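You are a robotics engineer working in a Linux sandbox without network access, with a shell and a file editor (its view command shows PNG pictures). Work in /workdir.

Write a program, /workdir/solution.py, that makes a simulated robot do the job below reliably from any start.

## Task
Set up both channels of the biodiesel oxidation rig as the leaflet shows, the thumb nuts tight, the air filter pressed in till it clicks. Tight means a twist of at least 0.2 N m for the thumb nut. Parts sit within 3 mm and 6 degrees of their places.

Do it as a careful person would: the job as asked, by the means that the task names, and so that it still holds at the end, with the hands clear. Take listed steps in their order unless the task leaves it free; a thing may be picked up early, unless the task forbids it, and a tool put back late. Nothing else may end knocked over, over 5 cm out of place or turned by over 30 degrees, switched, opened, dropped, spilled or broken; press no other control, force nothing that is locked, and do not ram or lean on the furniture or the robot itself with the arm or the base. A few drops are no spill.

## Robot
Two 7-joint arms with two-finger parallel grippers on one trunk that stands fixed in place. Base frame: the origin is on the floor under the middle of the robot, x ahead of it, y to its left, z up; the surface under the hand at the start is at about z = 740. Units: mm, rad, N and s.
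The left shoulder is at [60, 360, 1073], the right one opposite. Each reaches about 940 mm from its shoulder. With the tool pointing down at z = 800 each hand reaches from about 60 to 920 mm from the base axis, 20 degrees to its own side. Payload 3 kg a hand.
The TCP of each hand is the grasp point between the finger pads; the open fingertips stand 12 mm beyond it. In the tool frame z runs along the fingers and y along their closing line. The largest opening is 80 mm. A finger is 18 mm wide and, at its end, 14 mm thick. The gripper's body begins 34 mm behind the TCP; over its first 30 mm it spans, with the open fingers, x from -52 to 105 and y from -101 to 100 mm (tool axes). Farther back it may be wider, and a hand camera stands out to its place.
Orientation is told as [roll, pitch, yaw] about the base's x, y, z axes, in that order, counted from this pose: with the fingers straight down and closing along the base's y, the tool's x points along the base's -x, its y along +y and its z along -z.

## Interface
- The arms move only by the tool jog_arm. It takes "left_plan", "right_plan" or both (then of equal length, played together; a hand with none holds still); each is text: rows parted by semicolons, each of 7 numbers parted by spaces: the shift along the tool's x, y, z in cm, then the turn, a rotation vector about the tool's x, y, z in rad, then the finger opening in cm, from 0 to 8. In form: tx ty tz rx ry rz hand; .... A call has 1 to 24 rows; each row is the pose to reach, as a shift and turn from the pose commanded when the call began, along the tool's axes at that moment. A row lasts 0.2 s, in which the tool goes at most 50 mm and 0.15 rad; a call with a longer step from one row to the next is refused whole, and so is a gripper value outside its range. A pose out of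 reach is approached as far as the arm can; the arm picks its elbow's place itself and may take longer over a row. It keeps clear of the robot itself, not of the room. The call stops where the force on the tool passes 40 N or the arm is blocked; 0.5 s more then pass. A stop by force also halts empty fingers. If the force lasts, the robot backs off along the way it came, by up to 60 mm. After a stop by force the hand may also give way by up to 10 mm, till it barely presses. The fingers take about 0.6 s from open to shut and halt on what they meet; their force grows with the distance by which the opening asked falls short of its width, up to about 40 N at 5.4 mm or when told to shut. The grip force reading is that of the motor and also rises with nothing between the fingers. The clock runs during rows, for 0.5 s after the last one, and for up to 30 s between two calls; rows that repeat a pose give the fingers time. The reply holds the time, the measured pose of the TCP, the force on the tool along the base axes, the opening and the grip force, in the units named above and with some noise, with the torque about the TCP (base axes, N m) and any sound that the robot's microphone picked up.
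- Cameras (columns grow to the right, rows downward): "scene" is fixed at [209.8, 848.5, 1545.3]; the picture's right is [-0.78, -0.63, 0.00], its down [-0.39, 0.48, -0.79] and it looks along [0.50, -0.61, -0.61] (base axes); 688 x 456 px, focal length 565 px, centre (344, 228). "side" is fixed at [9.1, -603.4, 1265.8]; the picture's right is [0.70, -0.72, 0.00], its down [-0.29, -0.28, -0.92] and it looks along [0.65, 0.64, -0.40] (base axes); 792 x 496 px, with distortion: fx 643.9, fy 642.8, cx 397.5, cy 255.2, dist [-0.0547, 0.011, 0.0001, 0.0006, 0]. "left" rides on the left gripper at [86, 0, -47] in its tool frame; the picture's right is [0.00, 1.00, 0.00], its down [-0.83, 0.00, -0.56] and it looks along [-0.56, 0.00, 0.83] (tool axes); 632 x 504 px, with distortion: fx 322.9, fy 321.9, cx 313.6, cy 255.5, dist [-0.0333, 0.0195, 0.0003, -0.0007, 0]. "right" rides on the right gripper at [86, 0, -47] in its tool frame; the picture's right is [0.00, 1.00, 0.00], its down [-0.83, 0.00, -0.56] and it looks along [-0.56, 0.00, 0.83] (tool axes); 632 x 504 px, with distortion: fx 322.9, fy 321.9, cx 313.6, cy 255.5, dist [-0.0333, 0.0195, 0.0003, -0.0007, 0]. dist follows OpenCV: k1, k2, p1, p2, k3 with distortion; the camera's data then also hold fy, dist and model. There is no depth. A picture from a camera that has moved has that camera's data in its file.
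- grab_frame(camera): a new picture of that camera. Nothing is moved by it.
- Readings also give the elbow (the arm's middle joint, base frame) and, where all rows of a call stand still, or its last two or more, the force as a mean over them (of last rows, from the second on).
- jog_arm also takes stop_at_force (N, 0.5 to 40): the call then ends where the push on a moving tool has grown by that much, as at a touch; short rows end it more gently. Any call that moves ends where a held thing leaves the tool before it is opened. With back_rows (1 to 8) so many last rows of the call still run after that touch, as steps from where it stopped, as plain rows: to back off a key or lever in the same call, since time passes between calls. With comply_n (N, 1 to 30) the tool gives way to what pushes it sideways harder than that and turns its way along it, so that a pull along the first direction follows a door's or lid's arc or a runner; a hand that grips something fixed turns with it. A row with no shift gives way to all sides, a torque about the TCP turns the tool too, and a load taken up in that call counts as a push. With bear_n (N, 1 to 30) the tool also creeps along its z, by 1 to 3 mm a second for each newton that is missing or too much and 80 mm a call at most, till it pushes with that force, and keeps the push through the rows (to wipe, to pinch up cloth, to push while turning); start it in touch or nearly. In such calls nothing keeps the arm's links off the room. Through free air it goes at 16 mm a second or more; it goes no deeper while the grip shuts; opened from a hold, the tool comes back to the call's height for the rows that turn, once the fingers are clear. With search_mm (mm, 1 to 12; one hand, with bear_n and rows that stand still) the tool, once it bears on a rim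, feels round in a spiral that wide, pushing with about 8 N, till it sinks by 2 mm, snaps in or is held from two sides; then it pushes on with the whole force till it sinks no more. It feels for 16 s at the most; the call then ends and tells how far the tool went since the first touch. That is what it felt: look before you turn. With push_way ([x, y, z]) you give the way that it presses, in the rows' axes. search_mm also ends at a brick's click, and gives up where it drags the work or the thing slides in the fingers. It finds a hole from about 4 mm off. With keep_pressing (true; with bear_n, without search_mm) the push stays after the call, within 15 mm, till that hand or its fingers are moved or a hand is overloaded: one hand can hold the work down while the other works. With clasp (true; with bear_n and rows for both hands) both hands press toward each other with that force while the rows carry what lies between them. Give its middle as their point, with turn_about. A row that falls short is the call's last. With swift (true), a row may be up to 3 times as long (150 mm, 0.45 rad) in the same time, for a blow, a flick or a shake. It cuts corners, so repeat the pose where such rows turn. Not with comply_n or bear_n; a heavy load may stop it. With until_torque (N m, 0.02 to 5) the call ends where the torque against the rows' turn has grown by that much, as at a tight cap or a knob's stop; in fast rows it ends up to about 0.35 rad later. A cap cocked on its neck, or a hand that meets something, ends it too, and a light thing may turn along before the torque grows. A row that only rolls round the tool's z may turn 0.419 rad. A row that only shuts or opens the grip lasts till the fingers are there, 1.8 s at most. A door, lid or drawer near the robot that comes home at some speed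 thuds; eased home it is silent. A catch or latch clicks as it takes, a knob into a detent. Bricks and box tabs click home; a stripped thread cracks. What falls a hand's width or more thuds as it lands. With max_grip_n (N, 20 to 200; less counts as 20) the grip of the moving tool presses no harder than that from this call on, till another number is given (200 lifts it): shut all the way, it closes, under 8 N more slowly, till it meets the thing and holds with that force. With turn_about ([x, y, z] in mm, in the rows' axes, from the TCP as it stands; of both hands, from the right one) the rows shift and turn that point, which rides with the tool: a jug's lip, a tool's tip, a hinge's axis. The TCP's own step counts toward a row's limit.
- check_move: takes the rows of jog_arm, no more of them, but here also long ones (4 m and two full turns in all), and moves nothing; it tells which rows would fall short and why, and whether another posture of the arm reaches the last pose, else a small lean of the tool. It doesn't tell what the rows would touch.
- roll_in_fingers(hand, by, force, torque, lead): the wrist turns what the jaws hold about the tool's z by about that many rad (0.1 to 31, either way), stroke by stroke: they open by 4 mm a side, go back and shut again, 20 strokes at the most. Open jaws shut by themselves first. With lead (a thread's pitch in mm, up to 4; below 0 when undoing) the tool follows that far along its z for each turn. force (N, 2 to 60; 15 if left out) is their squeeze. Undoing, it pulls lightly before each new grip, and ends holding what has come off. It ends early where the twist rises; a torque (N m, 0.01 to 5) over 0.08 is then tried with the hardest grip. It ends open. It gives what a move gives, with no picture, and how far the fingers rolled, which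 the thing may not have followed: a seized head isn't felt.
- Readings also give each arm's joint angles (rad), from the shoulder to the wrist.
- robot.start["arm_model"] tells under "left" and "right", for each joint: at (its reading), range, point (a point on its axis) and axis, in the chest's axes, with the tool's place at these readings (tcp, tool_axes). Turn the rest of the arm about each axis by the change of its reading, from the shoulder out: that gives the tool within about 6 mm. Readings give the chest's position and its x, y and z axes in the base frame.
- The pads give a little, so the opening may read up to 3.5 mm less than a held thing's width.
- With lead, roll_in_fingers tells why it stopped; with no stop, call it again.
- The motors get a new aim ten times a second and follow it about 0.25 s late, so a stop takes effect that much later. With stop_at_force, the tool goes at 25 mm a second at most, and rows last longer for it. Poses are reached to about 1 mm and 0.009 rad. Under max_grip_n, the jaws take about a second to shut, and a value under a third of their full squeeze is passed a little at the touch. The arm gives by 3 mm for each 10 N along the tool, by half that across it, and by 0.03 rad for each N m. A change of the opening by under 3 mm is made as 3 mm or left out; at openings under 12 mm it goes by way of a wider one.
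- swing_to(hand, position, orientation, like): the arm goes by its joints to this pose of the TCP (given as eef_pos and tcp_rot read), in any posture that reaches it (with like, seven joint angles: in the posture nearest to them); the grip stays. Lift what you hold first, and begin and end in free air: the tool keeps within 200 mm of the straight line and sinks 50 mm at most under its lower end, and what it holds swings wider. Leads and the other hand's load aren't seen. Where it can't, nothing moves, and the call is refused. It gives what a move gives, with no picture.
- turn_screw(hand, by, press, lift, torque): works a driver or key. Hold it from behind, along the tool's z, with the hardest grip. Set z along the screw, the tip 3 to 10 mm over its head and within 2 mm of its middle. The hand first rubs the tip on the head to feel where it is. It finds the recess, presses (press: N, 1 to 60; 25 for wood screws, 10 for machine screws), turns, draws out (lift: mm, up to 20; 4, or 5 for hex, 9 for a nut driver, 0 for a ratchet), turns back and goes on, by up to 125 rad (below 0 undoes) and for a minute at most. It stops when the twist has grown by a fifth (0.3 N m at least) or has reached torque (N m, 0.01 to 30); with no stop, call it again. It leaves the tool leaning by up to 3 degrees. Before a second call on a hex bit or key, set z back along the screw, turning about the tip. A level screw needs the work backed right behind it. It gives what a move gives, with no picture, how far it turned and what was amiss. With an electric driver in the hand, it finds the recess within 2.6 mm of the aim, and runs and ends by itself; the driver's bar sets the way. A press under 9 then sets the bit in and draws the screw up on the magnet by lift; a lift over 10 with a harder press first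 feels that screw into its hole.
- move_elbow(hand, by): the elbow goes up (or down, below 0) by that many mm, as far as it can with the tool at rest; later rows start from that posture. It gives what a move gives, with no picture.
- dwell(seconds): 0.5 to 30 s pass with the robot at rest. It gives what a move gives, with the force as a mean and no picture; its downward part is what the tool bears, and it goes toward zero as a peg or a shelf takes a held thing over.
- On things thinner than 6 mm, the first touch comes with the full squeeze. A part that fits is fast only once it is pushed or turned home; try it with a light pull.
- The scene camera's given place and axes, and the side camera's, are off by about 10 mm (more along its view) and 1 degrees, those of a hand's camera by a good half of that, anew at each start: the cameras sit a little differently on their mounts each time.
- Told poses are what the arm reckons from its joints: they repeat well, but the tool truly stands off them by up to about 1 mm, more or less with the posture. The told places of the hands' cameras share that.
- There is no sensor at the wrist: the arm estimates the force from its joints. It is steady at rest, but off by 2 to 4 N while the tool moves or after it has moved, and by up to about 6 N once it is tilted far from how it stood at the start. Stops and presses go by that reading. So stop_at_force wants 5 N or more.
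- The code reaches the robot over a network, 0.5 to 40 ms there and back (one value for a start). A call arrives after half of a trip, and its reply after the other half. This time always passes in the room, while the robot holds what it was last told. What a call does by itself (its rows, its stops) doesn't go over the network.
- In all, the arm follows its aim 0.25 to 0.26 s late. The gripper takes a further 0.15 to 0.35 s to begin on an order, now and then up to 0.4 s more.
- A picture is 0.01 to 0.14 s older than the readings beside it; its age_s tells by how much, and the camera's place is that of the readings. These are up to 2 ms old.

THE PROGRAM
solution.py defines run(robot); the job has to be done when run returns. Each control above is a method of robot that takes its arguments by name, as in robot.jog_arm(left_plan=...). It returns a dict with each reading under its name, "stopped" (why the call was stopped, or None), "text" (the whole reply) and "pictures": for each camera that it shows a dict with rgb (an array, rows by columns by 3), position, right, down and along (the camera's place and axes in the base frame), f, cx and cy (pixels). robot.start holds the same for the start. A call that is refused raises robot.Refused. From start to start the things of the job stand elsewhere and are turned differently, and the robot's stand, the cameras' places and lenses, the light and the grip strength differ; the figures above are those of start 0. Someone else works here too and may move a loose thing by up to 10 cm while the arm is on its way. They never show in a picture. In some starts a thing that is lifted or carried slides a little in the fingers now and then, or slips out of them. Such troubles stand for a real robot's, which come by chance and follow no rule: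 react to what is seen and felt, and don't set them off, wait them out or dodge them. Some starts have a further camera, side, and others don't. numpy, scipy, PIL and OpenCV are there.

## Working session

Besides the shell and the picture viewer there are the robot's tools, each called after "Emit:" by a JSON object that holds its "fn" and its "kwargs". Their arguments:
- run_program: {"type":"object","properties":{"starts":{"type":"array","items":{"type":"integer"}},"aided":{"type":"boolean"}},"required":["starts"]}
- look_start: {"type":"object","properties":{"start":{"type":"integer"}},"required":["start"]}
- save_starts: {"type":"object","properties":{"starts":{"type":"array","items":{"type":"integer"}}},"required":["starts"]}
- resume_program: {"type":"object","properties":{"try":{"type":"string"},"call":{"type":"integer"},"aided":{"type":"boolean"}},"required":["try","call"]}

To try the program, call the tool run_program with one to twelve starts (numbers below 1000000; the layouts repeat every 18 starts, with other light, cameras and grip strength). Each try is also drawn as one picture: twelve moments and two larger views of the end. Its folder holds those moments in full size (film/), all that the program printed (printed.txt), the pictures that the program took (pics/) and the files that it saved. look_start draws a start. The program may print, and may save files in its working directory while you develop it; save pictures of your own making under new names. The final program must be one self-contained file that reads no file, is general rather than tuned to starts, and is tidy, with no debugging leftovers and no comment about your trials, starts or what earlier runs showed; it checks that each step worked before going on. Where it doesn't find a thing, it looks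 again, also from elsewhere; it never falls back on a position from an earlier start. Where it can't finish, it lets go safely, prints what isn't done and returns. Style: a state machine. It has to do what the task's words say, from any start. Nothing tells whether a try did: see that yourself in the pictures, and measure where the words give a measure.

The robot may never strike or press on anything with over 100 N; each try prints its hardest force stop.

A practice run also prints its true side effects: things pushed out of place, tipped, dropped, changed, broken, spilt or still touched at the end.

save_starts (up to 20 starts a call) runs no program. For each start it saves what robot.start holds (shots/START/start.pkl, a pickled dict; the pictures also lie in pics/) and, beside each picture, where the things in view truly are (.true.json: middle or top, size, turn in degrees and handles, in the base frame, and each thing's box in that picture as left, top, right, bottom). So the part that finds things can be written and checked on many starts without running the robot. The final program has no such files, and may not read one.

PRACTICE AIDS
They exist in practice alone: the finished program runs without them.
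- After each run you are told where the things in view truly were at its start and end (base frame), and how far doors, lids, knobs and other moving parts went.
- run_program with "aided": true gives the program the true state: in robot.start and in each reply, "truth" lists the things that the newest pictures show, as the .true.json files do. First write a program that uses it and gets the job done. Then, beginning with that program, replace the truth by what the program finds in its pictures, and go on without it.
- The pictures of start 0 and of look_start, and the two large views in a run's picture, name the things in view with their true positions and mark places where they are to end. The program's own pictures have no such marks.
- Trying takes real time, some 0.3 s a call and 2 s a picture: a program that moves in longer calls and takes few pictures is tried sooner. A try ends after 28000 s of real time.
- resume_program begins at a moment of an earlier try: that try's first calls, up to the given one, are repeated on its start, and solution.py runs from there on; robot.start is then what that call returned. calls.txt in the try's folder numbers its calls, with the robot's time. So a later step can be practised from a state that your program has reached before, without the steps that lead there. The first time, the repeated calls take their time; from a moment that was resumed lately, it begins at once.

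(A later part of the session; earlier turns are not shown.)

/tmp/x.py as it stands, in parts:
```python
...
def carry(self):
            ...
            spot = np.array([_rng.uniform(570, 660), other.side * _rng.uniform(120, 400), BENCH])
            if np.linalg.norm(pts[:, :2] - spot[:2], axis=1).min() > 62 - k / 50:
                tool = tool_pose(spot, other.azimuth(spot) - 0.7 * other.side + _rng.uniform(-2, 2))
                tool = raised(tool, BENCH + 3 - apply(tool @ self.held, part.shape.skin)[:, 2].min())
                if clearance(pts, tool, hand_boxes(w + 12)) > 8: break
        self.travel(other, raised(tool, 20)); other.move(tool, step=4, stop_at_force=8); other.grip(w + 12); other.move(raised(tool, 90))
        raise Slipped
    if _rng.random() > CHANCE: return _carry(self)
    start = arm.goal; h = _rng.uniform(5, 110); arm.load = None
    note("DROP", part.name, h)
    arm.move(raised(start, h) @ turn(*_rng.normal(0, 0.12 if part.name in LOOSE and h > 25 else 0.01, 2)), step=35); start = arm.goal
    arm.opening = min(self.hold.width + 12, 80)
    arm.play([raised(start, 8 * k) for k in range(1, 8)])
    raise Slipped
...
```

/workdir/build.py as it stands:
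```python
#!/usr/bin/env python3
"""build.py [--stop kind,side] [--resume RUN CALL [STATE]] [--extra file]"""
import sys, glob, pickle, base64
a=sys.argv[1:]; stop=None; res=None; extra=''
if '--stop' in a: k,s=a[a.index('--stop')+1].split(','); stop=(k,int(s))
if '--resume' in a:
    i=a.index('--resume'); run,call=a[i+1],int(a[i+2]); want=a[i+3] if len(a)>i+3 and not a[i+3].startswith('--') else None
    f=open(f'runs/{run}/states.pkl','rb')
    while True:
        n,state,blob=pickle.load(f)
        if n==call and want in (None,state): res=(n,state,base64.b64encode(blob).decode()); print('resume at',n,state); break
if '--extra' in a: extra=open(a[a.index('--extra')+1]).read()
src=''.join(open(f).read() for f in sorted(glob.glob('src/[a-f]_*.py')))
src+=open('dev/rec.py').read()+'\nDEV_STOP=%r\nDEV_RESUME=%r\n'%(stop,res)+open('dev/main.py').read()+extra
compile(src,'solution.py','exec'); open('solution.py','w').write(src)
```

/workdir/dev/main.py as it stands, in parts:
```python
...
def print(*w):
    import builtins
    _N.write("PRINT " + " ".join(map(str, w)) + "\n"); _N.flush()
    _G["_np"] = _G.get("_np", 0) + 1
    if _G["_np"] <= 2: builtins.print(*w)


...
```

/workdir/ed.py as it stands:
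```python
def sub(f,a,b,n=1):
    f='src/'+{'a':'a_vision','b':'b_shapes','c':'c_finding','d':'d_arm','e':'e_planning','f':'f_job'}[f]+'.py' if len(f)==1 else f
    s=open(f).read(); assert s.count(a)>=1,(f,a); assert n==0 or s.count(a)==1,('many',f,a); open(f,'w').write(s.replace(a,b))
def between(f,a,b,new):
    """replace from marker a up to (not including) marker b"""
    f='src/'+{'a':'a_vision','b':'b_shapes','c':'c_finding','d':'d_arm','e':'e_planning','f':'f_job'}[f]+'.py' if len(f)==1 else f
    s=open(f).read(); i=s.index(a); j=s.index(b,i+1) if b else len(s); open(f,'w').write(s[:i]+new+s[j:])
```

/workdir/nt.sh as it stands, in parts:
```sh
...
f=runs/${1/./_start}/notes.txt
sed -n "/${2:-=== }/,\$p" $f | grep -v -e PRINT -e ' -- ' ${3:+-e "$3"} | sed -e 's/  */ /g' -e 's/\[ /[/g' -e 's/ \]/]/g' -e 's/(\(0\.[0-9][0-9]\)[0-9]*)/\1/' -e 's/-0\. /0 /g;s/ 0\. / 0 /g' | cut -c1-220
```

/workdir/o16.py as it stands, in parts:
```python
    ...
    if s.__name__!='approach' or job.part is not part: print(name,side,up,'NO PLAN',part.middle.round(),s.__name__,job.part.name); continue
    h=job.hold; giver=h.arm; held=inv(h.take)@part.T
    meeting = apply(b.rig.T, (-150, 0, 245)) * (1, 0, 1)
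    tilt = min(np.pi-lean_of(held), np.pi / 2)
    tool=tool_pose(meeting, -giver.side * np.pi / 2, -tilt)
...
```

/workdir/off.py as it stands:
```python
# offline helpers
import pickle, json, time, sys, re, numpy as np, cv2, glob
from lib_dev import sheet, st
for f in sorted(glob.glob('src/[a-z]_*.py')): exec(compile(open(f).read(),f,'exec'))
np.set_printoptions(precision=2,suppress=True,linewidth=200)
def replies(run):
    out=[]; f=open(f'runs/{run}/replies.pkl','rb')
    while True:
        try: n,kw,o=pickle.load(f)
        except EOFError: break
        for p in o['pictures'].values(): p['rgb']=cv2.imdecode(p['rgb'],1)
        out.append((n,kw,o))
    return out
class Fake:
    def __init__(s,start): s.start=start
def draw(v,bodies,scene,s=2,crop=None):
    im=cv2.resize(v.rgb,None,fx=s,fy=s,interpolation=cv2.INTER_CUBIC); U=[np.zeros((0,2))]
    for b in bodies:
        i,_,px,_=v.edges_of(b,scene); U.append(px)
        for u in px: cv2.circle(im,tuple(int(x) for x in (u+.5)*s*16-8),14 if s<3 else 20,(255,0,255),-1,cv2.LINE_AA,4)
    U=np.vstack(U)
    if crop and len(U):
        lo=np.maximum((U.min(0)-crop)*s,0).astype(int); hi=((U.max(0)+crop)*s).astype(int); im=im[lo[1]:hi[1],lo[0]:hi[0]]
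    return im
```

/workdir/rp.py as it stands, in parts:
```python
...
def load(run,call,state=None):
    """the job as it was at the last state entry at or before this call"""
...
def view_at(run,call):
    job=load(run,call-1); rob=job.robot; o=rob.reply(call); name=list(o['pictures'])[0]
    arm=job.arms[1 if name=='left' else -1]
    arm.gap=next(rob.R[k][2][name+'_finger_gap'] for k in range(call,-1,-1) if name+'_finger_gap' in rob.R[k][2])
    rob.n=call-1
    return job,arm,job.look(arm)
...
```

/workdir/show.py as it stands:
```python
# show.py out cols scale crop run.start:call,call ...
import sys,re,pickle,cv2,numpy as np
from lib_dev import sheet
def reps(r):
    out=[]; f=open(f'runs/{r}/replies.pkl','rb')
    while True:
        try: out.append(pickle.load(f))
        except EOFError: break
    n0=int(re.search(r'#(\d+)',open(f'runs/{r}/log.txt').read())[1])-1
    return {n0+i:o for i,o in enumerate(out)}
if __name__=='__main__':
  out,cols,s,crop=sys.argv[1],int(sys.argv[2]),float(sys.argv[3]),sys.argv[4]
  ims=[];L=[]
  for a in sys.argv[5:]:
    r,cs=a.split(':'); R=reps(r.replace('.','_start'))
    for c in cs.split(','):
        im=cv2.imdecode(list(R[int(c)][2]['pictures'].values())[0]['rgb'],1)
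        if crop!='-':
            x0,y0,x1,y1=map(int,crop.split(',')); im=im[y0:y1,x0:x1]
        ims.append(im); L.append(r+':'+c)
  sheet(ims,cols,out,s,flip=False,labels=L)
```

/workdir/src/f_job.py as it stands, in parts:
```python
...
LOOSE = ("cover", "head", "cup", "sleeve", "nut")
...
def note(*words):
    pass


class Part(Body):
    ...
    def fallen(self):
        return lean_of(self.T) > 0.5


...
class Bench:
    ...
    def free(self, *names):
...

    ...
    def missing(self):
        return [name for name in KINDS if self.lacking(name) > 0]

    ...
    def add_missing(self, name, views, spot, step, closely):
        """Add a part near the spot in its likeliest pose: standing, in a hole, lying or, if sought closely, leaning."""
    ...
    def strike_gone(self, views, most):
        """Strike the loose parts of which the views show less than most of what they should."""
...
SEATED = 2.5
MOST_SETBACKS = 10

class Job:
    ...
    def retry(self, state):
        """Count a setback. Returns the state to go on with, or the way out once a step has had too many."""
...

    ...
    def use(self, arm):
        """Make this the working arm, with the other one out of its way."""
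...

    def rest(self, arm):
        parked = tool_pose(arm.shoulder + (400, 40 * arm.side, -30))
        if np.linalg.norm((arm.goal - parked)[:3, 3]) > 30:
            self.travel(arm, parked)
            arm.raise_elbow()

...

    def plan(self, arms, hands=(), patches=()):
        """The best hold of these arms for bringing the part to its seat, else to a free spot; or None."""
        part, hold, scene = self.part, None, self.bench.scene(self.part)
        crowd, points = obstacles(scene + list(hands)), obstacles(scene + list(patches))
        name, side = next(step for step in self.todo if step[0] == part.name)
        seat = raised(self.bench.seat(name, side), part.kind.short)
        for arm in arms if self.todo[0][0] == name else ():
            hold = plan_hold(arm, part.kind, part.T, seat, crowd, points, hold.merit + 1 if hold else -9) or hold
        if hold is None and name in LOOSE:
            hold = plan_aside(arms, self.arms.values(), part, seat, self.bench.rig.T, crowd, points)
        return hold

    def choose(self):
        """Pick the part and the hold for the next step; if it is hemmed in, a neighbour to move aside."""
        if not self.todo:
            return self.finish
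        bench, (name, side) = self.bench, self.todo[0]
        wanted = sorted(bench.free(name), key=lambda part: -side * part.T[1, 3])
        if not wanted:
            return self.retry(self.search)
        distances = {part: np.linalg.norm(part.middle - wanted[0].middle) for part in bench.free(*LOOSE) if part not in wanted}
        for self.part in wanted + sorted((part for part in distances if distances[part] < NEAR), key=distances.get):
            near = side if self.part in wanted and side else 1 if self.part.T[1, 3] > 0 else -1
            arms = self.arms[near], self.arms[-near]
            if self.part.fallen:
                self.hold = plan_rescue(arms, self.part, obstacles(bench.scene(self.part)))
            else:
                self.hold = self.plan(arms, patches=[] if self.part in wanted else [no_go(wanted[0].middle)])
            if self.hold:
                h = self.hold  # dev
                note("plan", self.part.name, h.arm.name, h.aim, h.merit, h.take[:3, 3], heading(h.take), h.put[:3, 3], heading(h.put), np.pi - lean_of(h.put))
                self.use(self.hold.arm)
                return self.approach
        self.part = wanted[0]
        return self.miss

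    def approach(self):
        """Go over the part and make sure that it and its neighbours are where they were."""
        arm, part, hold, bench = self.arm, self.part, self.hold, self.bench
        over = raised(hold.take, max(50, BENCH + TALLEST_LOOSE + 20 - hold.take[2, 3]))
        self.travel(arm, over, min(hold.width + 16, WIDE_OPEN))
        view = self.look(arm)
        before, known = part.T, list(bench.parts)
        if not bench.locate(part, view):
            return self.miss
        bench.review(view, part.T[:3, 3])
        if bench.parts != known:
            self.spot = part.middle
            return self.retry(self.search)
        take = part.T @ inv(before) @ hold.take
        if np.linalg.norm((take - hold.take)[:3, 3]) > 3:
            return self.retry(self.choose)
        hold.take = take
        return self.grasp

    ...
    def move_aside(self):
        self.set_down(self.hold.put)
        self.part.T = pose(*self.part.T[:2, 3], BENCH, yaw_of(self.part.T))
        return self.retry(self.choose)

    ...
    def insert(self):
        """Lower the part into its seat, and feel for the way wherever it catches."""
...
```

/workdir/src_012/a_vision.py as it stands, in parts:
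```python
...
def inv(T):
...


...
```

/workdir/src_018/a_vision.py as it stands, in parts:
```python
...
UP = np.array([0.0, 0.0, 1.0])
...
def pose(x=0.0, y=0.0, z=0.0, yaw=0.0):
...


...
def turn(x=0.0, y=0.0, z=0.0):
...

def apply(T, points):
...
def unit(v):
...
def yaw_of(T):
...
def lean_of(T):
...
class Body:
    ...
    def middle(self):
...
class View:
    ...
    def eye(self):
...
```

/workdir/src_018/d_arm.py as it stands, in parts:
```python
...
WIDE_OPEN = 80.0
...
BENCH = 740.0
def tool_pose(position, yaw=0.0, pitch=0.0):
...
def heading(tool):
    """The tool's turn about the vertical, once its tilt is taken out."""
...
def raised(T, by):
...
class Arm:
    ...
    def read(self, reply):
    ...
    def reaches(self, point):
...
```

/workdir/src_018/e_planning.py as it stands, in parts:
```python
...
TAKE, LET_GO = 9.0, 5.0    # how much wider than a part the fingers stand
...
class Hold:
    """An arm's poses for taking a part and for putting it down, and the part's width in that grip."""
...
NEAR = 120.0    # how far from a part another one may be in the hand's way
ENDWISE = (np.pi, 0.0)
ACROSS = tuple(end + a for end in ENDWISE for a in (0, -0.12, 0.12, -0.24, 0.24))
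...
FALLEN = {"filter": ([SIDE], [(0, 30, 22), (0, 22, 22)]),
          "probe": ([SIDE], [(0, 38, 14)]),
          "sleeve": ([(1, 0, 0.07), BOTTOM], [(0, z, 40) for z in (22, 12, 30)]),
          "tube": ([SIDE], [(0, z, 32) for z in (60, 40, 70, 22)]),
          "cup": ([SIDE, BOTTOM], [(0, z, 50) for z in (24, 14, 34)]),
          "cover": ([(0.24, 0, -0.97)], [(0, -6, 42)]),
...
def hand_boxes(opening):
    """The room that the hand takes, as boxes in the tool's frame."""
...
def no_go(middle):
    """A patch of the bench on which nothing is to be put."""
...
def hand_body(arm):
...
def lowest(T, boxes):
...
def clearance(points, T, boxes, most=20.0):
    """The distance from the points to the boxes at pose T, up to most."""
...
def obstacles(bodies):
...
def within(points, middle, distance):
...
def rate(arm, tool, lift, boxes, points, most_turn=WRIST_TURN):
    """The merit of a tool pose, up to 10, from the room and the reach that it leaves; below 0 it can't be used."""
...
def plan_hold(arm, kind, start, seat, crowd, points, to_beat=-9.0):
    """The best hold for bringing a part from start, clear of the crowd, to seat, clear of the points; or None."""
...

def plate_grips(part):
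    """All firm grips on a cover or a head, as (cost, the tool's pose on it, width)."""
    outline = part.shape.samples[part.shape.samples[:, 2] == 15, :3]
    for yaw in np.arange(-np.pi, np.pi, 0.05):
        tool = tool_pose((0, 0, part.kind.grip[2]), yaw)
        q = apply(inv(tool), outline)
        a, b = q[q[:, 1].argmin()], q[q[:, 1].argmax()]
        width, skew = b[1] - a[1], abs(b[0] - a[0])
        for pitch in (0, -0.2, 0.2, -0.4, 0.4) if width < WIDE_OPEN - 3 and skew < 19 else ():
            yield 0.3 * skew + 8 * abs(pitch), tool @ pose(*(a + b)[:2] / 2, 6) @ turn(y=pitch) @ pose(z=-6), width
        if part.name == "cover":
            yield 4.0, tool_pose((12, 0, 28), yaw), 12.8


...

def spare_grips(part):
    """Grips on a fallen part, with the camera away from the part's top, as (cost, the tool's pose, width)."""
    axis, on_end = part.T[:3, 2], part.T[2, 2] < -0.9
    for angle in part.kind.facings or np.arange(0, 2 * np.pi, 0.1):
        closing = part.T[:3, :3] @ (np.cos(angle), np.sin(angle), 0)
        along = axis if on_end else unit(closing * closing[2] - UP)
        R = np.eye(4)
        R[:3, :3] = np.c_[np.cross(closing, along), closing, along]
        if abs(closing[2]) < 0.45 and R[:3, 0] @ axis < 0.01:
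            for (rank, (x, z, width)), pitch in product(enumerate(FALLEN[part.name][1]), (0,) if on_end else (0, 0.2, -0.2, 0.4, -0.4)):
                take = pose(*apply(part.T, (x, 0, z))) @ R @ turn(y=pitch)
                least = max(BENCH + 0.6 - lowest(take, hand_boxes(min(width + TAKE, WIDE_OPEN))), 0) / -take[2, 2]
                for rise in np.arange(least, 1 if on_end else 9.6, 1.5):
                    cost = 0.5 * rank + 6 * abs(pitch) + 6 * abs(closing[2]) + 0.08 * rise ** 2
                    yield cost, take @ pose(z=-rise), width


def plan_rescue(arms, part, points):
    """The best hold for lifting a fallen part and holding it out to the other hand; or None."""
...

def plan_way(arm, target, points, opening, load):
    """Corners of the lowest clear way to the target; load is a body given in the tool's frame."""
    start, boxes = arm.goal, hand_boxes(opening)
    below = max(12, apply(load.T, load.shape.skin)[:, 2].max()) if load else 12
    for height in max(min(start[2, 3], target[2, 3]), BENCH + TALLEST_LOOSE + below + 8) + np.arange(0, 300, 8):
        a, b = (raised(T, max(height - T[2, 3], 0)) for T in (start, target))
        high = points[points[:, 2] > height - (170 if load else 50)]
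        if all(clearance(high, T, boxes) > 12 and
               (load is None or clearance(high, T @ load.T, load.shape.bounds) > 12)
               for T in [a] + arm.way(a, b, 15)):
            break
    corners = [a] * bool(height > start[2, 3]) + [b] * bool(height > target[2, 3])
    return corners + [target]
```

```bash
cd /workdir && cat > /tmp/e2.py <<'E'
exec(open('ed.py').read())
between('e','def plate_grips(','def spare_grips(','''def from_above(closing):
    """The turn of a tool that closes along this direction and points as far down as that allows."""
    along, R = unit(closing * closing[2] - UP), np.eye(4)
    R[:3, :3] = np.c_[np.cross(closing, along), closing, along]
    return R


def least_rise(tool, width):
    """How far the tool has to be drawn back for the open hand to clear the bench."""
    return max(BENCH + 0.6 - lowest(tool, hand_boxes(min(width + TAKE, WIDE_OPEN))), 0) / -tool[2, 2]


def plate_grips(part):
    """All firm grips on a cover or a head, as (cost, the tool's pose, width)."""
    outline = part.shape.samples[part.shape.samples[:, 2] == 15, :3]
    for yaw in np.arange(-np.pi, np.pi, 0.05):
        tool = tool_pose((0, 0, part.kind.grip[2]), yaw)
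        q = apply(inv(tool), outline)
        a, b = q[q[:, 1].argmin()], q[q[:, 1].argmax()]
        width, skew = b[1] - a[1], abs(b[0] - a[0])
        for pitch in (0, -0.2, 0.2, -0.4, 0.4) if width < WIDE_OPEN - 3 and skew < 19 else ():
            grip = tool @ pose(*(a + b)[:2] / 2, 6) @ turn(y=pitch) @ pose(z=-6)
            yield 0.3 * skew + 8 * abs(pitch), part.T @ grip, width
        if part.name == "cover":
            yield 4.0, part.T @ tool_pose((12, 0, 28), yaw), 12.8


def end_grips(part):
    """Grips on the two ends of a short round part that lies, as (cost, the tool's pose, width)."""
    axis, length = part.T[:3, 2], part.shape.hi[2]
    if length + TAKE < WIDE_OPEN and abs(axis[2]) < 0.45 and not part.kind.facings:
        for way, pitch in product((1, -1), (0, 0.2, -0.2, 0.4, -0.4)):
            take = pose(*part.middle) @ from_above(way * axis) @ turn(y=pitch)
            yield 6 * abs(pitch), take @ pose(z=-max(least_rise(take, length), part.shape.girth - 6)), length


def plan_shift(arm, part, spot, crowd, points):
    """The best hold for moving a part to a spot on the bench, or None."""
    if part.fallen:
        options = end_grips(part)
        shift = pose(*spot[:3, 3] - (*part.middle[:2], apply(part.T, part.shape.skin)[:, 2].min()))
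    elif part.kind.facings:
        options, shift = plate_grips(part), spot @ inv(part.T)
    else:
        return plan_hold(arm, part.kind, part.T, spot, crowd, points)
    best, crowd, points = None, within(crowd, part.middle, 200), within(points, spot[:3, 3], 200)
    for cost, take, width in options:
        if best is None or 10 - cost > best.merit:
            boxes = hand_boxes(min(width + TAKE, WIDE_OPEN))
            merit = min(rate(arm, take, 100, boxes, crowd), rate(arm, shift @ take, 100, boxes, points))
            if merit > 0 and (best is None or merit - cost > best.merit):
                best = Hold(merit - cost, arm, take, shift @ take, width)
    return best


def free_spots(arm, part, rig, points):
    """Places on the bench that have room for the part, from the arm's side round to the rig's front."""
    spots = [pose(*apply(rig, (x, y * arm.side, 0))) for y in (*range(230, 480, 30), *range(200, -200, -30))
             for x in (-120, -160, -80)]
    radius = part.shape.radius if part.fallen else part.shape.hi[0]
    around = np.array([[-radius, -radius, 0, radius, radius, part.shape.hi[2]]])
    return (spot for spot in spots if arm.reaches(spot[:3, 3]) and clearance(points, spot, around) > 12)


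def plan_aside(arms, part, rig, yaw, crowd, points, is_handy=lambda spot: True):
    """A hold for moving a part to a free and handy spot; or None."""
    for arm in arms:
        spots = (spot @ pose(yaw=yaw) for spot in free_spots(arm, part, rig, points))
        for spot in islice(filter(is_handy, spots), 4):
            hold = plan_shift(arm, part, spot, crowd, points)
            if hold:
                hold.aim = "aside"
                return hold
    return None


''')
sub('e','''        along = axis if on_end else unit(closing * closing[2] - UP)
        R = np.eye(4)
        R[:3, :3] = np.c_[np.cross(closing, along), closing, along]
''','''        R = part.T @ pose(*-apply(inv(part.T), (0, 0, 0))) if 0 else from_above(closing)
''')
sub('e','''        R = part.T @ pose(*-apply(inv(part.T), (0, 0, 0))) if 0 else from_above(closing)
''','''        R = pointing(axis if on_end else downward(closing), closing)
''')
between('e','def from_above(','def least_rise(','''def downward(closing):
    """The steepest direction for fingers that close along this one."""
    return unit(closing * closing[2] - UP)


def pointing(along, closing):
    """The turn of a tool whose fingers point and close along these directions."""
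    R = np.eye(4)
    R[:3, :3] = np.c_[np.cross(closing, along), closing, along]
    return R


''')
sub('e','from_above(way * axis)','pointing(downward(axis), way * axis)')
sub('e','''                least = max(BENCH + 0.6 - lowest(take, hand_boxes(min(width + TAKE, WIDE_OPEN))), 0) / -take[2, 2]
                for rise in np.arange(least, 1 if on_end else 9.6, 1.5):''','''                for rise in np.arange(least_rise(take, width), 1 if on_end else 9.6, 1.5):''')
between('f','    def plan(self','    def approach(','''    def plan(self, arms, hands=(), patches=()):
        """The best hold of these arms for bringing the part to its seat, else nearer to that end; or None."""
        part, hold, scene, rig = self.part, None, self.bench.scene(self.part), self.bench.rig.T
        crowd, points = obstacles(scene + list(hands)), obstacles(scene + list(patches))
        if part.fallen and not hands:
            return plan_rescue(arms, part, crowd) or plan_aside(arms, part, rig, 0, crowd, points)
        name, side = next(step for step in self.todo if step[0] == part.name)
        seat = raised(self.bench.seat(name, side), part.kind.short)
        for arm in arms if self.todo[0][0] == name else ():
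            hold = plan_hold(arm, part.kind, part.T, seat, crowd, points, hold.merit + 1 if hold else -9) or hold
        if hold or name not in LOOSE:
            return hold
        able = [arm for arm in self.arms.values() if plan_hold(arm, part.kind, seat, seat, points, points)]

        def is_handy(spot):
            return any(arm.reaches(spot[:3, 3]) and plan_hold(arm, part.kind, spot, seat, points, points) for arm in able)

        hold = plan_aside(arms, part, rig, yaw_of(seat), crowd, points, is_handy)
        return plan_aside(arms, part, rig, yaw_of(seat), crowd, points) if hands and not hold else hold

    def options(self, wanted):
        """The wanted parts, then the loose ones that may be in their way; each with the patches to keep free."""
        yield from ((part, []) for part in wanted)
        centres = [wanted[0].middle]
        if not self.arms[1].reaches(wanted[0].middle):
            centres.insert(0, apply(self.bench.rig.T, BETWEEN_HANDS))
        for centre in centres:
            distances = {part: np.linalg.norm(part.middle - centre) for part in self.bench.free(*LOOSE) if part not in wanted}
            for part in sorted(distances, key=distances.get):
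                if distances[part] < NEAR:
                    yield part, [no_go(centre)]

    def choose(self):
        """Pick the part and the hold for the next step; if it is hemmed in, a neighbour to move aside."""
        if not self.todo:
            return self.finish
        name, side = self.todo[0]
        wanted = sorted(self.bench.free(name), key=lambda part: (part.fallen, -side * part.T[1, 3]))
        if not wanted:
            return self.retry(self.search)
        for self.part, patches in self.options(wanted):
            near = side if side and not patches else 1 if self.part.T[1, 3] > 0 else -1
            self.hold = self.plan([self.arms[near], self.arms[-near]], patches=patches)
            if self.hold:
                h = self.hold  # dev
                note("plan", self.part.name, h.arm.name, h.aim, h.merit, h.take[:3, 3], heading(h.take), h.put[:3, 3], heading(h.put), np.pi - lean_of(h.put))
                self.use(self.hold.arm)
                return self.approach
        self.part = wanted[0]
        return self.miss

''')
sub('f','''        self.part.T = pose(*self.part.T[:2, 3], BENCH, yaw_of(self.part.T))
        return self.retry(self.choose)''','''        if not self.part.fallen:
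            self.part.T = pose(*self.part.T[:2, 3], BENCH, yaw_of(self.part.T))
        return self.retry(self.choose)''')
sub('f','MOST_SETBACKS = 10','MOST_SETBACKS = 14\nBETWEEN_HANDS = (-120, -50, 0)    # a place in front of the rig that both hands reach')
E
python3 /tmp/e2.py && grep -n "def spare_grips" -A16 src/e_planning.py
```

```text
234:def spare_grips(part):
235-    """Grips on a fallen part, with the camera away from the part's top, as (cost, the tool's pose, width)."""
236-    axis, on_end = part.T[:3, 2], part.T[2, 2] < -0.9
237-    for angle in part.kind.facings or np.arange(0, 2 * np.pi, 0.1):
238-        closing = part.T[:3, :3] @ (np.cos(angle), np.sin(angle), 0)
239-        R = pointing(axis if on_end else downward(closing), closing)
240-        if abs(closing[2]) < 0.45 and R[:3, 0] @ axis < 0.01:
241-            for (rank, (x, z, width)), pitch in product(enumerate(FALLEN[part.name][1]), (0,) if on_end else (0, 0.2, -0.2, 0.4, -0.4)):
242-                take = pose(*apply(part.T, (x, 0, z))) @ R @ turn(y=pitch)
243-                for rise in np.arange(least_rise(take, width), 1 if on_end else 9.6, 1.5):
244-                    cost = 0.5 * rank + 6 * abs(pitch) + 6 * abs(closing[2]) + 0.08 * rise ** 2
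245-                    yield cost, take @ pose(z=-rise), width
246-
247-
248-def plan_rescue(arms, part, points):
249-    """The best hold for lifting a fallen part and holding it out to the other hand; or None."""
250-    best, points = None, within(points, part.middle, 220)
```

```bash
cd /workdir && python3 - <<'E'
exec(open('ed.py').read())
sub('f','key=lambda part: (part.fallen, -side * part.T[1, 3]))','key=lambda part: -side * part.T[1, 3])')
E
cat > /tmp/t2.py <<'E'
exec(open('rp.py').read())
VERB=True
job=load('018.2',167,'choose'); print(job.state_name,[(p.name,p.middle.round(),p.fallen) for p in job.bench.free(*LOOSE)])
job.use=lambda arm:None
t=time.time(); print(job.choose().__name__, job.hold and job.hold.width,time.time()-t)
if job.hold:
    job.part.T=job.hold.put@inv(job.hold.take)@job.part.T; print(job.part.middle); print(job.choose().__name__)
job=load('018.5',155,'take_over'); job.use=lambda arm:None
giver,part=job.arm,job.part; taker=job.arms[-giver.side]
h=job.plan([taker],[hand_body(giver)]); print(h.aim,h.put[:3,3])
part.T=pose(*h.put[:2,3],BENCH)
for k in range(6):
    t=time.time(); s=job.choose(); print(s.__name__,time.time()-t)
    if job.hold is None or job.hold.aim=='seat': break
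    job.part.T=job.hold.put@inv(job.hold.take)@job.part.T; job.part.T=pose(*job.part.T[:2,3],BENCH,yaw_of(job.part.T))
E
python3 /tmp/t2.py 2>&1 | cut -c1-250; python3 o16.py 3 | cut -c1-200
```

```text
choose [('head', array([580., -72., 747.]), False), ('head', array([558., 164., 747.]), False), ('cup', array([ 674., -238.,  775.]), False), ('cup', array([647., 418., 775.]), False), ('nut', array([559., 101., 747.]), False), ('nut', array([557.,  
plan sleeve left aside 8.79 [689.58 296.19 778.28] -0.10 [602.87 279.14 778.47] -0.10 0.21
approach 58.0 1.3415589332580566
[606.33 279.87 761.84]
plan sleeve left over 9.43 [605.6  272.42 761.36] 1.47 [605.6  272.42 761.36] 1.47 0.01
approach
aside [ 564.08 -327.6   799.65]
plan sleeve left aside 4.91 [ 564.08 -327.6   800.  ] -0.96 [646.14 282.13 799.65] -0.13 0.40
approach 12.525511741638184
plan sleeve left seat 5.79 [646.14 282.13 800.  ] -0.13 [725.51  93.86 809.65] -1.09 0.00
approach 2.8591725826263428
filter 0 up(1, 0, 0) at [ 783. -448.  751.]: right m9.4 wind 0.08 t0.0 | tilt 1.57 spare 259 lean 0.00 | taker seat m9.8 wind 0.60 lean 0.00 t0.1
probe 0 up(1, 0, 0) at [ 685. -247.  747.]: right m5.4 wind -0.47 t0.1 | tilt 1.57 spare 258 lean 1.57 | taker None t2.3
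sleeve -1 up(0, 0, -1) at [ 666. -229.  768.]: right m9.8 wind -0.14 t0.1 | tilt 1.57 spare 258 lean 1.57 | taker seat m5.5 wind -0.65 lean 1.57 t2.2
sleeve 1 up(0, 0, -1) at [648. 256. 768.]: left m10.0 wind 0.81 t0.1 | tilt 1.57 spare 258 lean 1.57 | taker None t5.6
tube -1 up(1, 0, 0) at [727. 516. 756.]: left m9.5 wind -0.51 t0.0 | tilt 1.57 spare 259 lean 0.00 | taker seat m9.9 wind -0.62 lean 0.00 t0.1
tube 1 up(1, 0, 0) at [754. 539. 756.]: left m9.8 wind 0.30 t0.0 | tilt 1.57 spare 258 lean 0.00 | taker seat m8.0 wind -0.66 lean 0.16 t0.2
cup 1 up(1, 0, 0) at [646. 375. 765.]: left m9.3 wind 2.83 t0.0 | tilt 1.57 spare 258 lean 0.00 | taker seat m0.8 wind -0.51 lean 0.32 t0.2
cup -1 up(1, 0, 0) at [ 607. -284.  765.]: right m9.9 wind -0.99 t0.0 | tilt 1.57 spare 258 lean 0.00 | taker seat m8.6 wind 0.60 lean 0.00 t0.1
cover -1 up(0.24, 0, -0.97) at [ 634. -168.  752.]: right m8.4 wind -1.50 t0.0 | tilt 1.57 spare 258 lean 1.57 | taker seat m6.9 wind 0.21 lean 1.57 t0.0
cover 1 up(0.24, 0, -0.97) at [615. 362. 752.]: left m8.4 wind 0.11 t0.0 | tilt 1.57 spare 258 lean 1.57 | taker None t0.1
head 1 (0, 0, -1) NO PLAN [588. 122. 748.] approach nut
head -1 up(0, 0, -1) at [ 592. -133.  748.]: right m9.9 wind -1.05 t0.0 | tilt 1.57 spare 258 lean 1.57 | taker seat m5.0 wind -0.04 lean 1.57 t0.0
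nut -1 up(0, 0, -1) at [628.  22. 747.]: left m5.4 wind 1.16 t0.4 | tilt 1.57 spare 258 lean 1.57 | taker seat m7.8 wind 0.05 lean 1.57 t0.1
nut 1 up(0, 0, -1) at [626. 115. 747.]: left m5.4 wind 1.03 t0.4 | tilt 1.57 spare 258 lean 1.57 | taker None t0.6
lance -1 up(0, -1, 0) at [617. 318. 746.]: left m6.1 wind 0.04 t0.0 | tilt 1.57 spare 259 lean 0.00 | taker seat m8.2 wind 1.79 lean 0.08 t0.0
lance 1 up(0, 1, 0) at [673. 452. 746.]: left m2.9 wind -0.90 t0.0 | tilt 1.57 spare 258 lean 0.00 | taker seat m5.3 wind -1.39 lean 0.24 t0.0
electrode 1 up(1, 0, 0) at [ 633. -194.  749.]: right m7.6 wind 2.83 t0.0 | tilt 1.57 spare 258 lean 0.00 | taker seat m9.7 wind 0.77 lean 0.00 t0.1
electrode -1 up(1, 0, 0) at [ 620. -167.  749.]: left m8.0 wind 1.30 t0.0 | tilt 1.57 spare 258 lean 0.00 | taker seat m9.7 wind -0.75 lean 0.00 t0.1
bridge 1 up(0, 1, 0) at [ 686. -199.  746.]: right m2.7 wind 1.53 t0.0 | tilt 1.57 spare 258 lean 0.00 | taker seat m9.6 wind 1.34 lean 0.00 t0.0
bridge -1 up(0, 1, 0) at [ 697. -278.  746.]: right m3.7 wind -1.46 t0.0 | tilt 1.57 spare 258 lean 0.00 | taker seat m9.0 wind -1.78 lean 0.00 t0.0
```

```bash
cd /workdir && cat > o20.py <<'E'
# replay every recorded search triple through the new add_missing
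exec(open('rp.py').read())
import os
VERB=False
for run in sys.argv[1:]:
    L=[l.split() for l in open('runs/%s/notes.txt'%run.replace('.','_start'))]
    S=[(int(l[0]),' '.join(l[2:])) for l in L if len(l)>2 and l[1]=='search']
    groups=[]
    for c,txt in S:
        spot=txt[txt.rindex('['):]
        if groups and groups[-1][1]==spot and c-groups[-1][0][-1]<=3 and len(groups[-1][0])<3: groups[-1][0].append(c)
        else: groups.append([[c],spot])
    done=0
    for calls,spot in groups:
        if len(calls)<2 or done>=12: continue
        done+=1
        spot=np.array([float(x) for x in re.findall(r'-?\d+\.?\d*',spot)[:3]])
        views=[]
        for c in calls:
            job,arm,v=view_at(run,c); views.append(v)
        job=load(run,calls[0]-1); b=job.bench; t=time.time()
        before=b.missing(); b.strike_gone(views,0.8); out=[]
        for name in b.missing():
            n=len(b.parts); tries=[]
            def note(*w):
                if w[0]=='  try': tries.append('%.2f/%.1f/l%.1f'%(w[2],w[3],w[5]))
            b.add_missing(name,views,spot,job.todo[0],True)
            out.append('%s%s %s %s'%('' if name in before else 'STRUCK ',name,('FOUND %s l%.2f'%(b.parts[-1].middle.round(),lean_of(b.parts[-1].T))) if len(b.parts)>n else '-',' '.join(tries)))
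        print(run,calls,spot.round(),' | '.join(out),'%.0fs'%(time.time()-t),flush=True)
E
(timeout 570 python3 o20.py 018.2 018.9 > /tmp/s1.txt 2>&1 &  timeout 570 python3 o20.py 018.5 018.16 017.3 > /tmp/s2.txt 2>&1; wait); cat /tmp/s1.txt /tmp/s2.txt | cut -c1-260
```

```text
018.2 [36, 38, 40] [ 757. -320.  800.] filter FOUND [ 757. -320.  800.] l0.01  8s
018.2 [87, 89, 91] [ 694. -160.  799.] sleeve FOUND [ 588. -172.  768.] l3.13  | STRUCK cover FOUND [ 588. -244.  752.] l0.00  16s
018.2 [131, 133, 135] [857. 367. 770.] sleeve FOUND [658. 298. 762.] l1.50  12s
018.2 [137, 139, 141] [767. 425. 760.] sleeve FOUND [658. 299. 762.] l1.50  12s
018.2 [143, 145, 147] [766. 275. 760.] sleeve FOUND [658. 299. 762.] l1.51  14s
018.2 [163, 165, 167] [658. 298. 762.] sleeve FOUND [693. 297. 762.] l1.51  13s
018.2 [169, 171, 173] [693. 297. 762.] sleeve FOUND [693. 297. 762.] l1.51  13s
018.2 [180, 182, 184] [831. 426. 770.] sleeve FOUND [693. 297. 762.] l1.50  12s
018.2 [186, 188] [693. 297. 762.] sleeve FOUND [693. 297. 762.] l1.51  8s
018.2 [192, 194, 196] [844. 432. 770.] sleeve FOUND [694. 296. 762.] l1.53  11s
018.9 [199, 201, 203] [663. 366. 758.] cover FOUND [661. 364. 752.] l2.90  5s
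018.9 [251, 253] [ 568. -252.  780.] cover FOUND [ 597. -174.  752.] l0.03  50s
018.9 [315, 317, 319] [635. 286. 762.] head FOUND [637. 286. 747.] l3.14  3s
018.9 [368, 370] [636. 350. 763.] nut FOUND [637. 352. 747.] l3.13  2s
018.9 [465, 467, 469] [780. 301. 843.] lance FOUND [892. 400. 745.] l1.55  4s
018.9 [473, 475, 477] [766. 424. 760.] lance FOUND [892. 400. 745.] l1.57  99s
018.9 [481, 483, 485] [766. 424. 760.] lance FOUND [892. 399. 745.] l1.56  95s
018.9 [489, 491, 493] [766. 424. 760.] lance FOUND [892. 399. 745.] l1.57  91s
018.9 [497, 499, 501] [766. 424. 760.] lance FOUND [892. 400. 745.] l1.56  98s
018.5 [73, 75, 77] [ 704. -168.  799.] sleeve FOUND [ 690. -215.  762.] l1.53  | STRUCK cover FOUND [ 606. -184.  752.] l0.00  71s
018.5 [119, 121, 123] [850. 377. 770.] sleeve FOUND [688. 289. 761.] l1.51  | STRUCK cup FOUND [654. 325. 775.] l0.00  21s
018.16 [93, 95, 97] [ 702. -176.  799.] sleeve FOUND [ 634. -303.  762.] l1.50  | STRUCK cover FOUND [ 570. -241.  752.] l0.00  15s
018.16 [129, 131, 133] [ 634. -303.  762.] sleeve FOUND [ 621. -289.  762.] l1.51  | STRUCK cover FOUND [ 570. -241.  752.] l0.00  15s
018.16 [183, 185, 187] [775. 407. 830.] tube FOUND [640. 527. 755.] l1.57  5s
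018.16 [237, 239, 241] [564. -57. 805.] cup FOUND [787. 269. 810.] l1.62  13s
018.16 [244, 246, 248] [787. 269. 810.] cup -  18s
018.16 [250, 252, 254] [765. 276. 760.] cup -  22s
018.16 [256, 258, 260] [765. 126. 760.] cup -  32s
018.16 [262, 264, 266] [766. 426. 760.] cup -  2s
018.16 [268, 270, 272] [605. 276. 760.] cup -  10s
018.16 [274, 276, 278] [787. 269. 810.] cup -  18s
018.16 [280, 282, 284] [605. 126. 760.] cup -  18s
018.16 [286, 288, 290] [606. 426. 760.] cup -  1s
017.3 [39, 41, 43] [ 637. -424.  763.] filter FOUND [ 639. -427.  752.] l1.58  2s
017.3 [88, 90, 92] [ 668. -403.  761.] probe FOUND [ 670. -405.  747.] l1.58  2s
017.3 [128, 130, 132] [ 686. -115.  800.] sleeve FOUND [ 578. -135.  768.] l3.14  | STRUCK cover FOUND [ 554. -213.  752.] l0.00  18s
017.3 [157, 159, 161] [681. 530. 774.] sleeve FOUND [667. 541. 762.] l1.51  13s
017.3 [239, 241, 243] [700. 540. 788.] tube FOUND [691. 547. 756.] l1.55  36s
017.3 [297, 299, 301] [ 601. -437.  782.] cup FOUND [ 615. -456.  765.] l1.56  4s
```

```bash
cd /workdir && python3 - <<'E'
exec(open('ed.py').read())
sub('f','''        return lean_of(self.T) > 0.5
''','''        """Whether it lies on the bench or on a rack."""
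        return lean_of(self.T) > 0.5 and self.middle[2] < BENCH + 150
''')
sub('f','if part.fallen and not hands:','if part.fallen:')
sub('f','arm.shoulder + (400, 40 * arm.side, -30)','arm.shoulder + (380, 110 * arm.side, -20)')
sub('o16.py',"h=job.hold; giver=h.arm;","h=job.hold\n    if h.aim=='aside': print(name,side,'aside first',h.merit); continue\n    giver=h.arm;")
E
(python3 o16.py 3 sleeve,cover,head,nut,probe > /tmp/s1.txt; python3 o16.py 5 >> /tmp/s1.txt) & (python3 o16.py 6 > /tmp/s2.txt; python3 o16.py 7 >> /tmp/s2.txt); wait; cat /tmp/s1.txt /tmp/s2.txt | grep -e None -e "NO PLAN" -e aside -e " m0\." -e " m-" | cut -c1-200; cat /tmp/s1.txt /tmp/s2.txt | wc -l
```

```text
probe 0 (1, 0, 0) NO PLAN [ 696. -244.  747.] approach nut
sleeve 1 up(1, 0, 0.07) at [661. 240. 762.]: left m-0.6 wind -1.63 t1.8 | tilt 1.50 spare 260 lean 0.00 | taker aside m9.9 wind -0.40 lean 0.00 t9.0
cover 1 up(0.24, 0, -0.97) at [567. 298. 752.]: left m8.4 wind 0.33 t0.0 | tilt 1.57 spare 259 lean 1.57 | taker aside m9.5 wind 0.73 lean 1.57 t0.1
head 1 up(0, 0, -1) at [626. 160. 748.]: left m9.9 wind 0.95 t0.0 | tilt 1.57 spare 258 lean 1.57 | taker aside m9.4 wind -0.20 lean 1.57 t0.1
head -1 (0, 0, -1) NO PLAN [581. -30. 748.] approach nut
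nut 1 (0, 0, -1) NO PLAN [639.  65. 747.] miss nut
filter 0 aside first 5.414117012874534
probe 0 (1, 0, 0) NO PLAN [ 716. -279.  747.] approach nut
sleeve 1 up(1, 0, 0.07) at [663. 258. 762.]: left m8.7 wind 0.95 t0.0 | tilt 1.50 spare 260 lean 0.00 | taker aside m9.8 wind -0.25 lean 0.00 t9.0
cup 1 up(0, 0, -1) at [698. 344. 775.]: left m9.9 wind 0.58 t0.1 | tilt 1.57 spare 258 lean 1.57 | taker seat m0.8 wind 0.25 lean 1.80 t0.2
cover 1 up(0.24, 0, -0.97) at [563. 348. 752.]: left m8.5 wind 0.64 t0.0 | tilt 1.57 spare 258 lean 1.57 | taker aside m9.5 wind 0.73 lean 1.57 t0.1
head 1 up(0, 0, -1) at [570. 185. 748.]: left m10.0 wind 0.62 t0.0 | tilt 1.57 spare 258 lean 1.57 | taker aside m9.6 wind 0.38 lean 1.57 t0.1
nut 1 up(0, 0, -1) at [622. 113. 747.]: left m5.4 wind 1.04 t0.4 | tilt 1.57 spare 258 lean 1.57 | taker aside m9.8 wind 0.05 lean 1.57 t0.3
filter 0 up(1, 0, 0) at [ 805. -397.  751.]: right m-2.1 wind -0.70 t0.1 | tilt 1.57 spare 258 lean 0.40 | taker seat m9.8 wind 0.61 lean 0.40 t0.1
probe 0 aside first 6.772677157352337
sleeve 1 up(1, 0, 0.07) at [646. 329. 762.]: left m7.5 wind 0.10 t0.1 | tilt 1.30 spare 262 lean 0.00 | taker aside m8.8 wind 0.21 lean 0.00 t9.2
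cup 1 up(0, 0, -1) at [693. 356. 775.]: left m10.0 wind 0.71 t0.1 | tilt 1.57 spare 259 lean 1.57 | taker seat m0.8 wind 0.27 lean 1.80 t0.2
cover -1 (0.24, 0, -0.97) NO PLAN [ 618. -129.  752.] approach head
cover 1 up(0.24, 0, -0.97) at [604. 264. 752.]: left m5.0 wind 0.30 t0.0 | tilt 1.57 spare 258 lean 1.57 | taker aside m9.5 wind 0.25 lean 1.57 t0.1
head 1 up(0, 0, -1) at [596. 171. 748.]: left m9.9 wind 1.20 t0.0 | tilt 1.57 spare 258 lean 1.57 | taker aside m9.6 wind -0.10 lean 1.57 t0.1
nut 1 up(0, 0, -1) at [641. 120. 747.]: left m5.1 wind 1.18 t0.6 | tilt 1.57 spare 258 lean 1.57 | taker aside m9.8 wind 0.04 lean 1.57 t0.3
lance -1 (0, -1, 0) NO PLAN [863. 150. 746.] miss lance
electrode 1 (1, 0, 0) NO PLAN [ 688. -171.  749.] miss electrode
bridge 1 (0, 1, 0) NO PLAN [ 831. -129.  746.] miss bridge
probe 0 (1, 0, 0) NO PLAN [ 849. -248.  747.] approach nut
sleeve 1 up(1, 0, 0.07) at [627. 213. 762.]: left m9.1 wind -0.42 t0.0 | tilt 1.50 spare 260 lean 0.00 | taker aside m9.9 wind -0.53 lean 0.00 t6.3
cup 1 up(0, 0, -1) at [639. 463. 775.]: left m10.0 wind 0.77 t0.0 | tilt 1.57 spare 258 lean 1.57 | taker seat m0.8 wind 0.26 lean 1.80 t0.2
cover 1 (0.24, 0, -0.97) NO PLAN [658. 306. 752.] miss cover
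head 1 up(0, 0, -1) at [566. 227. 748.]: left m10.0 wind 0.82 t0.0 | tilt 1.57 spare 258 lean 1.57 | taker aside m9.6 wind 0.02 lean 1.57 t0.1
nut 1 (0, 0, -1) NO PLAN [628.  55. 747.] miss nut
lance 1 up(0, 1, 0) at [699. 289. 746.]: left m0.3 wind -0.74 t0.0 | tilt 1.57 spare 258 lean 0.00 | taker seat m5.3 wind -1.39 lean 0.24 t0.0
electrode 1 (1, 0, 0) NO PLAN [ 698. -211.  749.] miss electrode
69
```

```bash
cd /workdir && python3 - <<'E'
exec(open('ed.py').read())
between('e','def spare_grips(','def plan_way(','''def plan_rescue(arms, part, points):
    """The best hold for lifting a fallen part and holding it out to the other hand, the camera away from its top."""
    best, points = None, within(points, part.middle, 220)
    points = np.vstack([points, points - 20 * UP])
    for (cost, take, width), arm in product(sorted(cross_grips(part, FALLEN[part.name][1]), key=lambda grip: grip[0]), arms):
        if take[:3, 0] @ part.T[:3, 2] < 0.01 and (best is None or 10 - cost > best.merit):
            merit = rate(arm, take, 150, hand_boxes(min(width + TAKE, WIDE_OPEN)), points, np.pi)
            if merit > 0 and (best is None or merit - cost > best.merit):
                best = Hold(merit - cost, arm, take, take, width, "over")
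    return best


''')
between('e','def end_grips(','def plan_shift(','''def cross_grips(part, places):
    """Grips across a fallen part at these places (x, z, width), as (cost, the tool's pose, width)."""
    axis, on_end = part.T[:3, 2], part.T[2, 2] < -0.9
    for angle in part.kind.facings or np.arange(0, 2 * np.pi, 0.1):
        closing = part.T[:3, :3] @ (np.cos(angle), np.sin(angle), 0)
        R = pointing(axis if on_end else downward(closing), closing)
        for (rank, (x, z, width)), pitch in product(enumerate(places), PITCHES) if abs(closing[2]) < 0.45 else ():
            take = pose(*apply(part.T, (x, 0, z))) @ R @ turn(y=pitch)
            for rise in np.arange(least_rise(take, width), 4 if on_end else 9.6, 1.5):
                yield 0.5 * rank + 6 * abs(pitch) + 6 * abs(closing[2]) + 0.08 * rise ** 2, take @ pose(z=-rise), width


def fallen_grips(part):
    """All grips that will do for shifting a fallen part, as (cost, the tool's pose, width)."""
    axis, length, kind = part.T[:3, 2], part.shape.hi[2], part.kind
    yield from cross_grips(part, FALLEN[part.name][1])
    if abs(axis[2]) < 0.45 and not kind.facings:
        yield from cross_grips(part, [(0, kind.grip[2] - 8, kind.width)])
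        for way, pitch in product((1, -1), PITCHES) if length + TAKE < WIDE_OPEN else ():
            take = pose(*part.middle) @ pointing(downward(axis), way * axis) @ turn(y=pitch)
            yield 6 * abs(pitch), take @ pose(z=-max(least_rise(take, length), part.shape.girth - 6)), length


''')
sub('e','options = end_grips(part)','options = fallen_grips(part)')
sub('e','for pitch in (0, -0.2, 0.2, -0.4, 0.4) if width','for pitch in PITCHES if width')
sub('e','ENDWISE = (np.pi, 0.0)','PITCHES = (0, -0.2, 0.2, -0.4, 0.4)\nENDWISE = (np.pi, 0.0)')
E
(python3 o16.py 3 sleeve,cover,head,nut,probe > /tmp/s1.txt; python3 o16.py 5 >> /tmp/s1.txt) & (python3 o16.py 6 > /tmp/s2.txt; python3 o16.py 7 >> /tmp/s2.txt); wait; cat /tmp/s1.txt /tmp/s2.txt | grep -e None -e "NO PLAN" -e "aside first" -e " m-" -e "nut" -e cover| cut -c1-200; cat /tmp/s1.txt /tmp/s2.txt | wc -l
```

```text
probe 0 (1, 0, 0) NO PLAN [ 696. -244.  747.] approach nut
sleeve 1 up(1, 0, 0.07) at [661. 240. 762.]: left m-0.6 wind -1.63 t1.9 | tilt 1.50 spare 260 lean 0.00 | taker aside m9.9 wind -0.40 lean 0.00 t9.3
cover -1 up(0.24, 0, -0.97) at [ 625. -256.  752.]: right m8.6 wind -0.88 t0.0 | tilt 1.57 spare 258 lean 1.57 | taker seat m6.2 wind -2.70 lean 1.57 t0.0
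cover 1 up(0.24, 0, -0.97) at [567. 298. 752.]: left m8.4 wind 0.33 t0.0 | tilt 1.57 spare 259 lean 1.57 | taker aside m9.5 wind 0.73 lean 1.57 t0.1
nut -1 up(0, 0, -1) at [562.  -3. 747.]: right m10.0 wind -0.78 t0.1 | tilt 1.57 spare 258 lean 1.57 | taker seat m7.8 wind -0.06 lean 1.57 t0.1
nut 1 up(0, 0, -1) at [639.  65. 747.]: right m2.7 wind 1.44 t4.5 | tilt 1.57 spare 258 lean 1.17 | taker seat m7.8 wind 0.25 lean 1.17 t0.1
filter 0 aside first 5.414117012874534
probe 0 (1, 0, 0) NO PLAN [ 716. -279.  747.] approach nut
cover -1 up(0.24, 0, -0.97) at [ 602. -221.  752.]: right m8.5 wind -0.46 t0.0 | tilt 1.57 spare 258 lean 1.57 | taker seat m6.6 wind 2.75 lean 1.57 t0.0
cover 1 up(0.24, 0, -0.97) at [563. 348. 752.]: left m8.5 wind 0.64 t0.0 | tilt 1.57 spare 258 lean 1.57 | taker aside m9.5 wind 0.73 lean 1.57 t0.1
nut -1 up(0, 0, -1) at [554.  63. 747.]: right m10.0 wind -0.74 t0.1 | tilt 1.57 spare 258 lean 1.57 | taker seat m7.8 wind -0.07 lean 1.57 t0.1
nut 1 up(0, 0, -1) at [622. 113. 747.]: left m7.7 wind 1.04 t2.1 | tilt 1.57 spare 258 lean 1.57 | taker aside m9.8 wind 0.06 lean 1.57 t0.3
filter 0 up(1, 0, 0) at [ 805. -397.  751.]: right m-2.1 wind -0.70 t0.1 | tilt 1.57 spare 258 lean 0.40 | taker seat m9.8 wind 0.61 lean 0.40 t0.1
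probe 0 aside first 6.772677157352337
cover -1 (0.24, 0, -0.97) NO PLAN [ 618. -129.  752.] approach head
cover 1 up(0.24, 0, -0.97) at [604. 264. 752.]: left m5.0 wind 0.30 t0.2 | tilt 1.57 spare 258 lean 1.57 | taker aside m9.5 wind 0.25 lean 1.57 t0.1
nut -1 up(0, 0, -1) at [602.  38. 747.]: right m9.9 wind -1.05 t0.3 | tilt 1.57 spare 258 lean 1.57 | taker seat m7.8 wind -0.05 lean 1.57 t0.1
nut 1 up(0, 0, -1) at [641. 120. 747.]: left m5.1 wind 1.18 t4.4 | tilt 1.57 spare 258 lean 1.57 | taker aside m9.8 wind 0.04 lean 1.57 t0.3
lance -1 (0, -1, 0) NO PLAN [863. 150. 746.] miss lance
electrode 1 (1, 0, 0) NO PLAN [ 688. -171.  749.] miss electrode
bridge 1 (0, 1, 0) NO PLAN [ 831. -129.  746.] miss bridge
probe 0 (1, 0, 0) NO PLAN [ 849. -248.  747.] approach nut
cover -1 up(0.24, 0, -0.97) at [ 616. -227.  752.]: right m8.6 wind -0.58 t0.0 | tilt 1.57 spare 258 lean 1.57 | taker seat m6.9 wind 0.20 lean 1.57 t0.0
cover 1 (0.24, 0, -0.97) NO PLAN [658. 306. 752.] miss cover
nut -1 up(0, 0, -1) at [563.  30. 747.]: right m10.0 wind -0.78 t0.1 | tilt 1.57 spare 258 lean 1.57 | taker seat m7.8 wind -0.06 lean 1.57 t0.1
nut 1 up(0, 0, -1) at [628.  55. 747.]: right m4.4 wind 1.59 t3.7 | tilt 1.57 spare 258 lean 1.17 | taker seat m7.8 wind 0.25 lean 1.17 t0.1
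electrode 1 aside first 1.8313532684931362
69
```

```bash
cd /workdir && python3 - <<'E'
exec(open('ed.py').read())
sub('dev/topple2.py',"h = _rng.uniform(5, 110); arm.load = None","h = _rng.uniform(15, 85)")
sub('dev/topple2.py',"step=35); start = arm.goal\n","step=35); start = arm.goal; arm.load = None\n")
E
(echo 'SKIP=[("nut",1),("nut",-1)];FLIP=("head",);CHANCE=0.55'; cat dev/topple2.py) > /tmp/x.py && python3 build.py --extra /tmp/x.py && cat > ev.sh <<'E'
#!/bin/bash
# ev.sh run.start : drops, finds, plans of trouble
grep -h -e DROP -e TOPPLE -e FLIP -e " found " -e " over " -e " aside " -e " gap 0" -e SETBACK -e BLOCKED -e "standing.*True" -e Traceback -e PRINT runs/${1/./_start}/notes.txt | sed -e 's/  */ /g' -e 's/\[ /[/g' | awk '/PRINT/{if(!p++)print $0; next} $1<=26{next} / plan /{print $1,$5,$3,$4,"m"$6; next} /taker/{print $1,"taker",$3; next} /found/{print $1,"found",$3,int(substr($4,2)),int($5),int($6),"l"$NF; next} /SETBACK/{if($4=="recover")print $1,"slip"; else if($4!="search"&&$4!="choose")print $1,$4; next} /standing/{print $1,"std",$3,substr($4,1,4); next} /DROP/{print $1,"DROP",$3,int($4);next} {print $1,$2,$3,$4}' | awk '{if($2=="slip"&&last~/DROP|FLIP/){last=$0;next} last=$0; print}' | tr '\n' ';' | cut -c1-${2:-1500}; echo
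E
```

```text
(no output)
```

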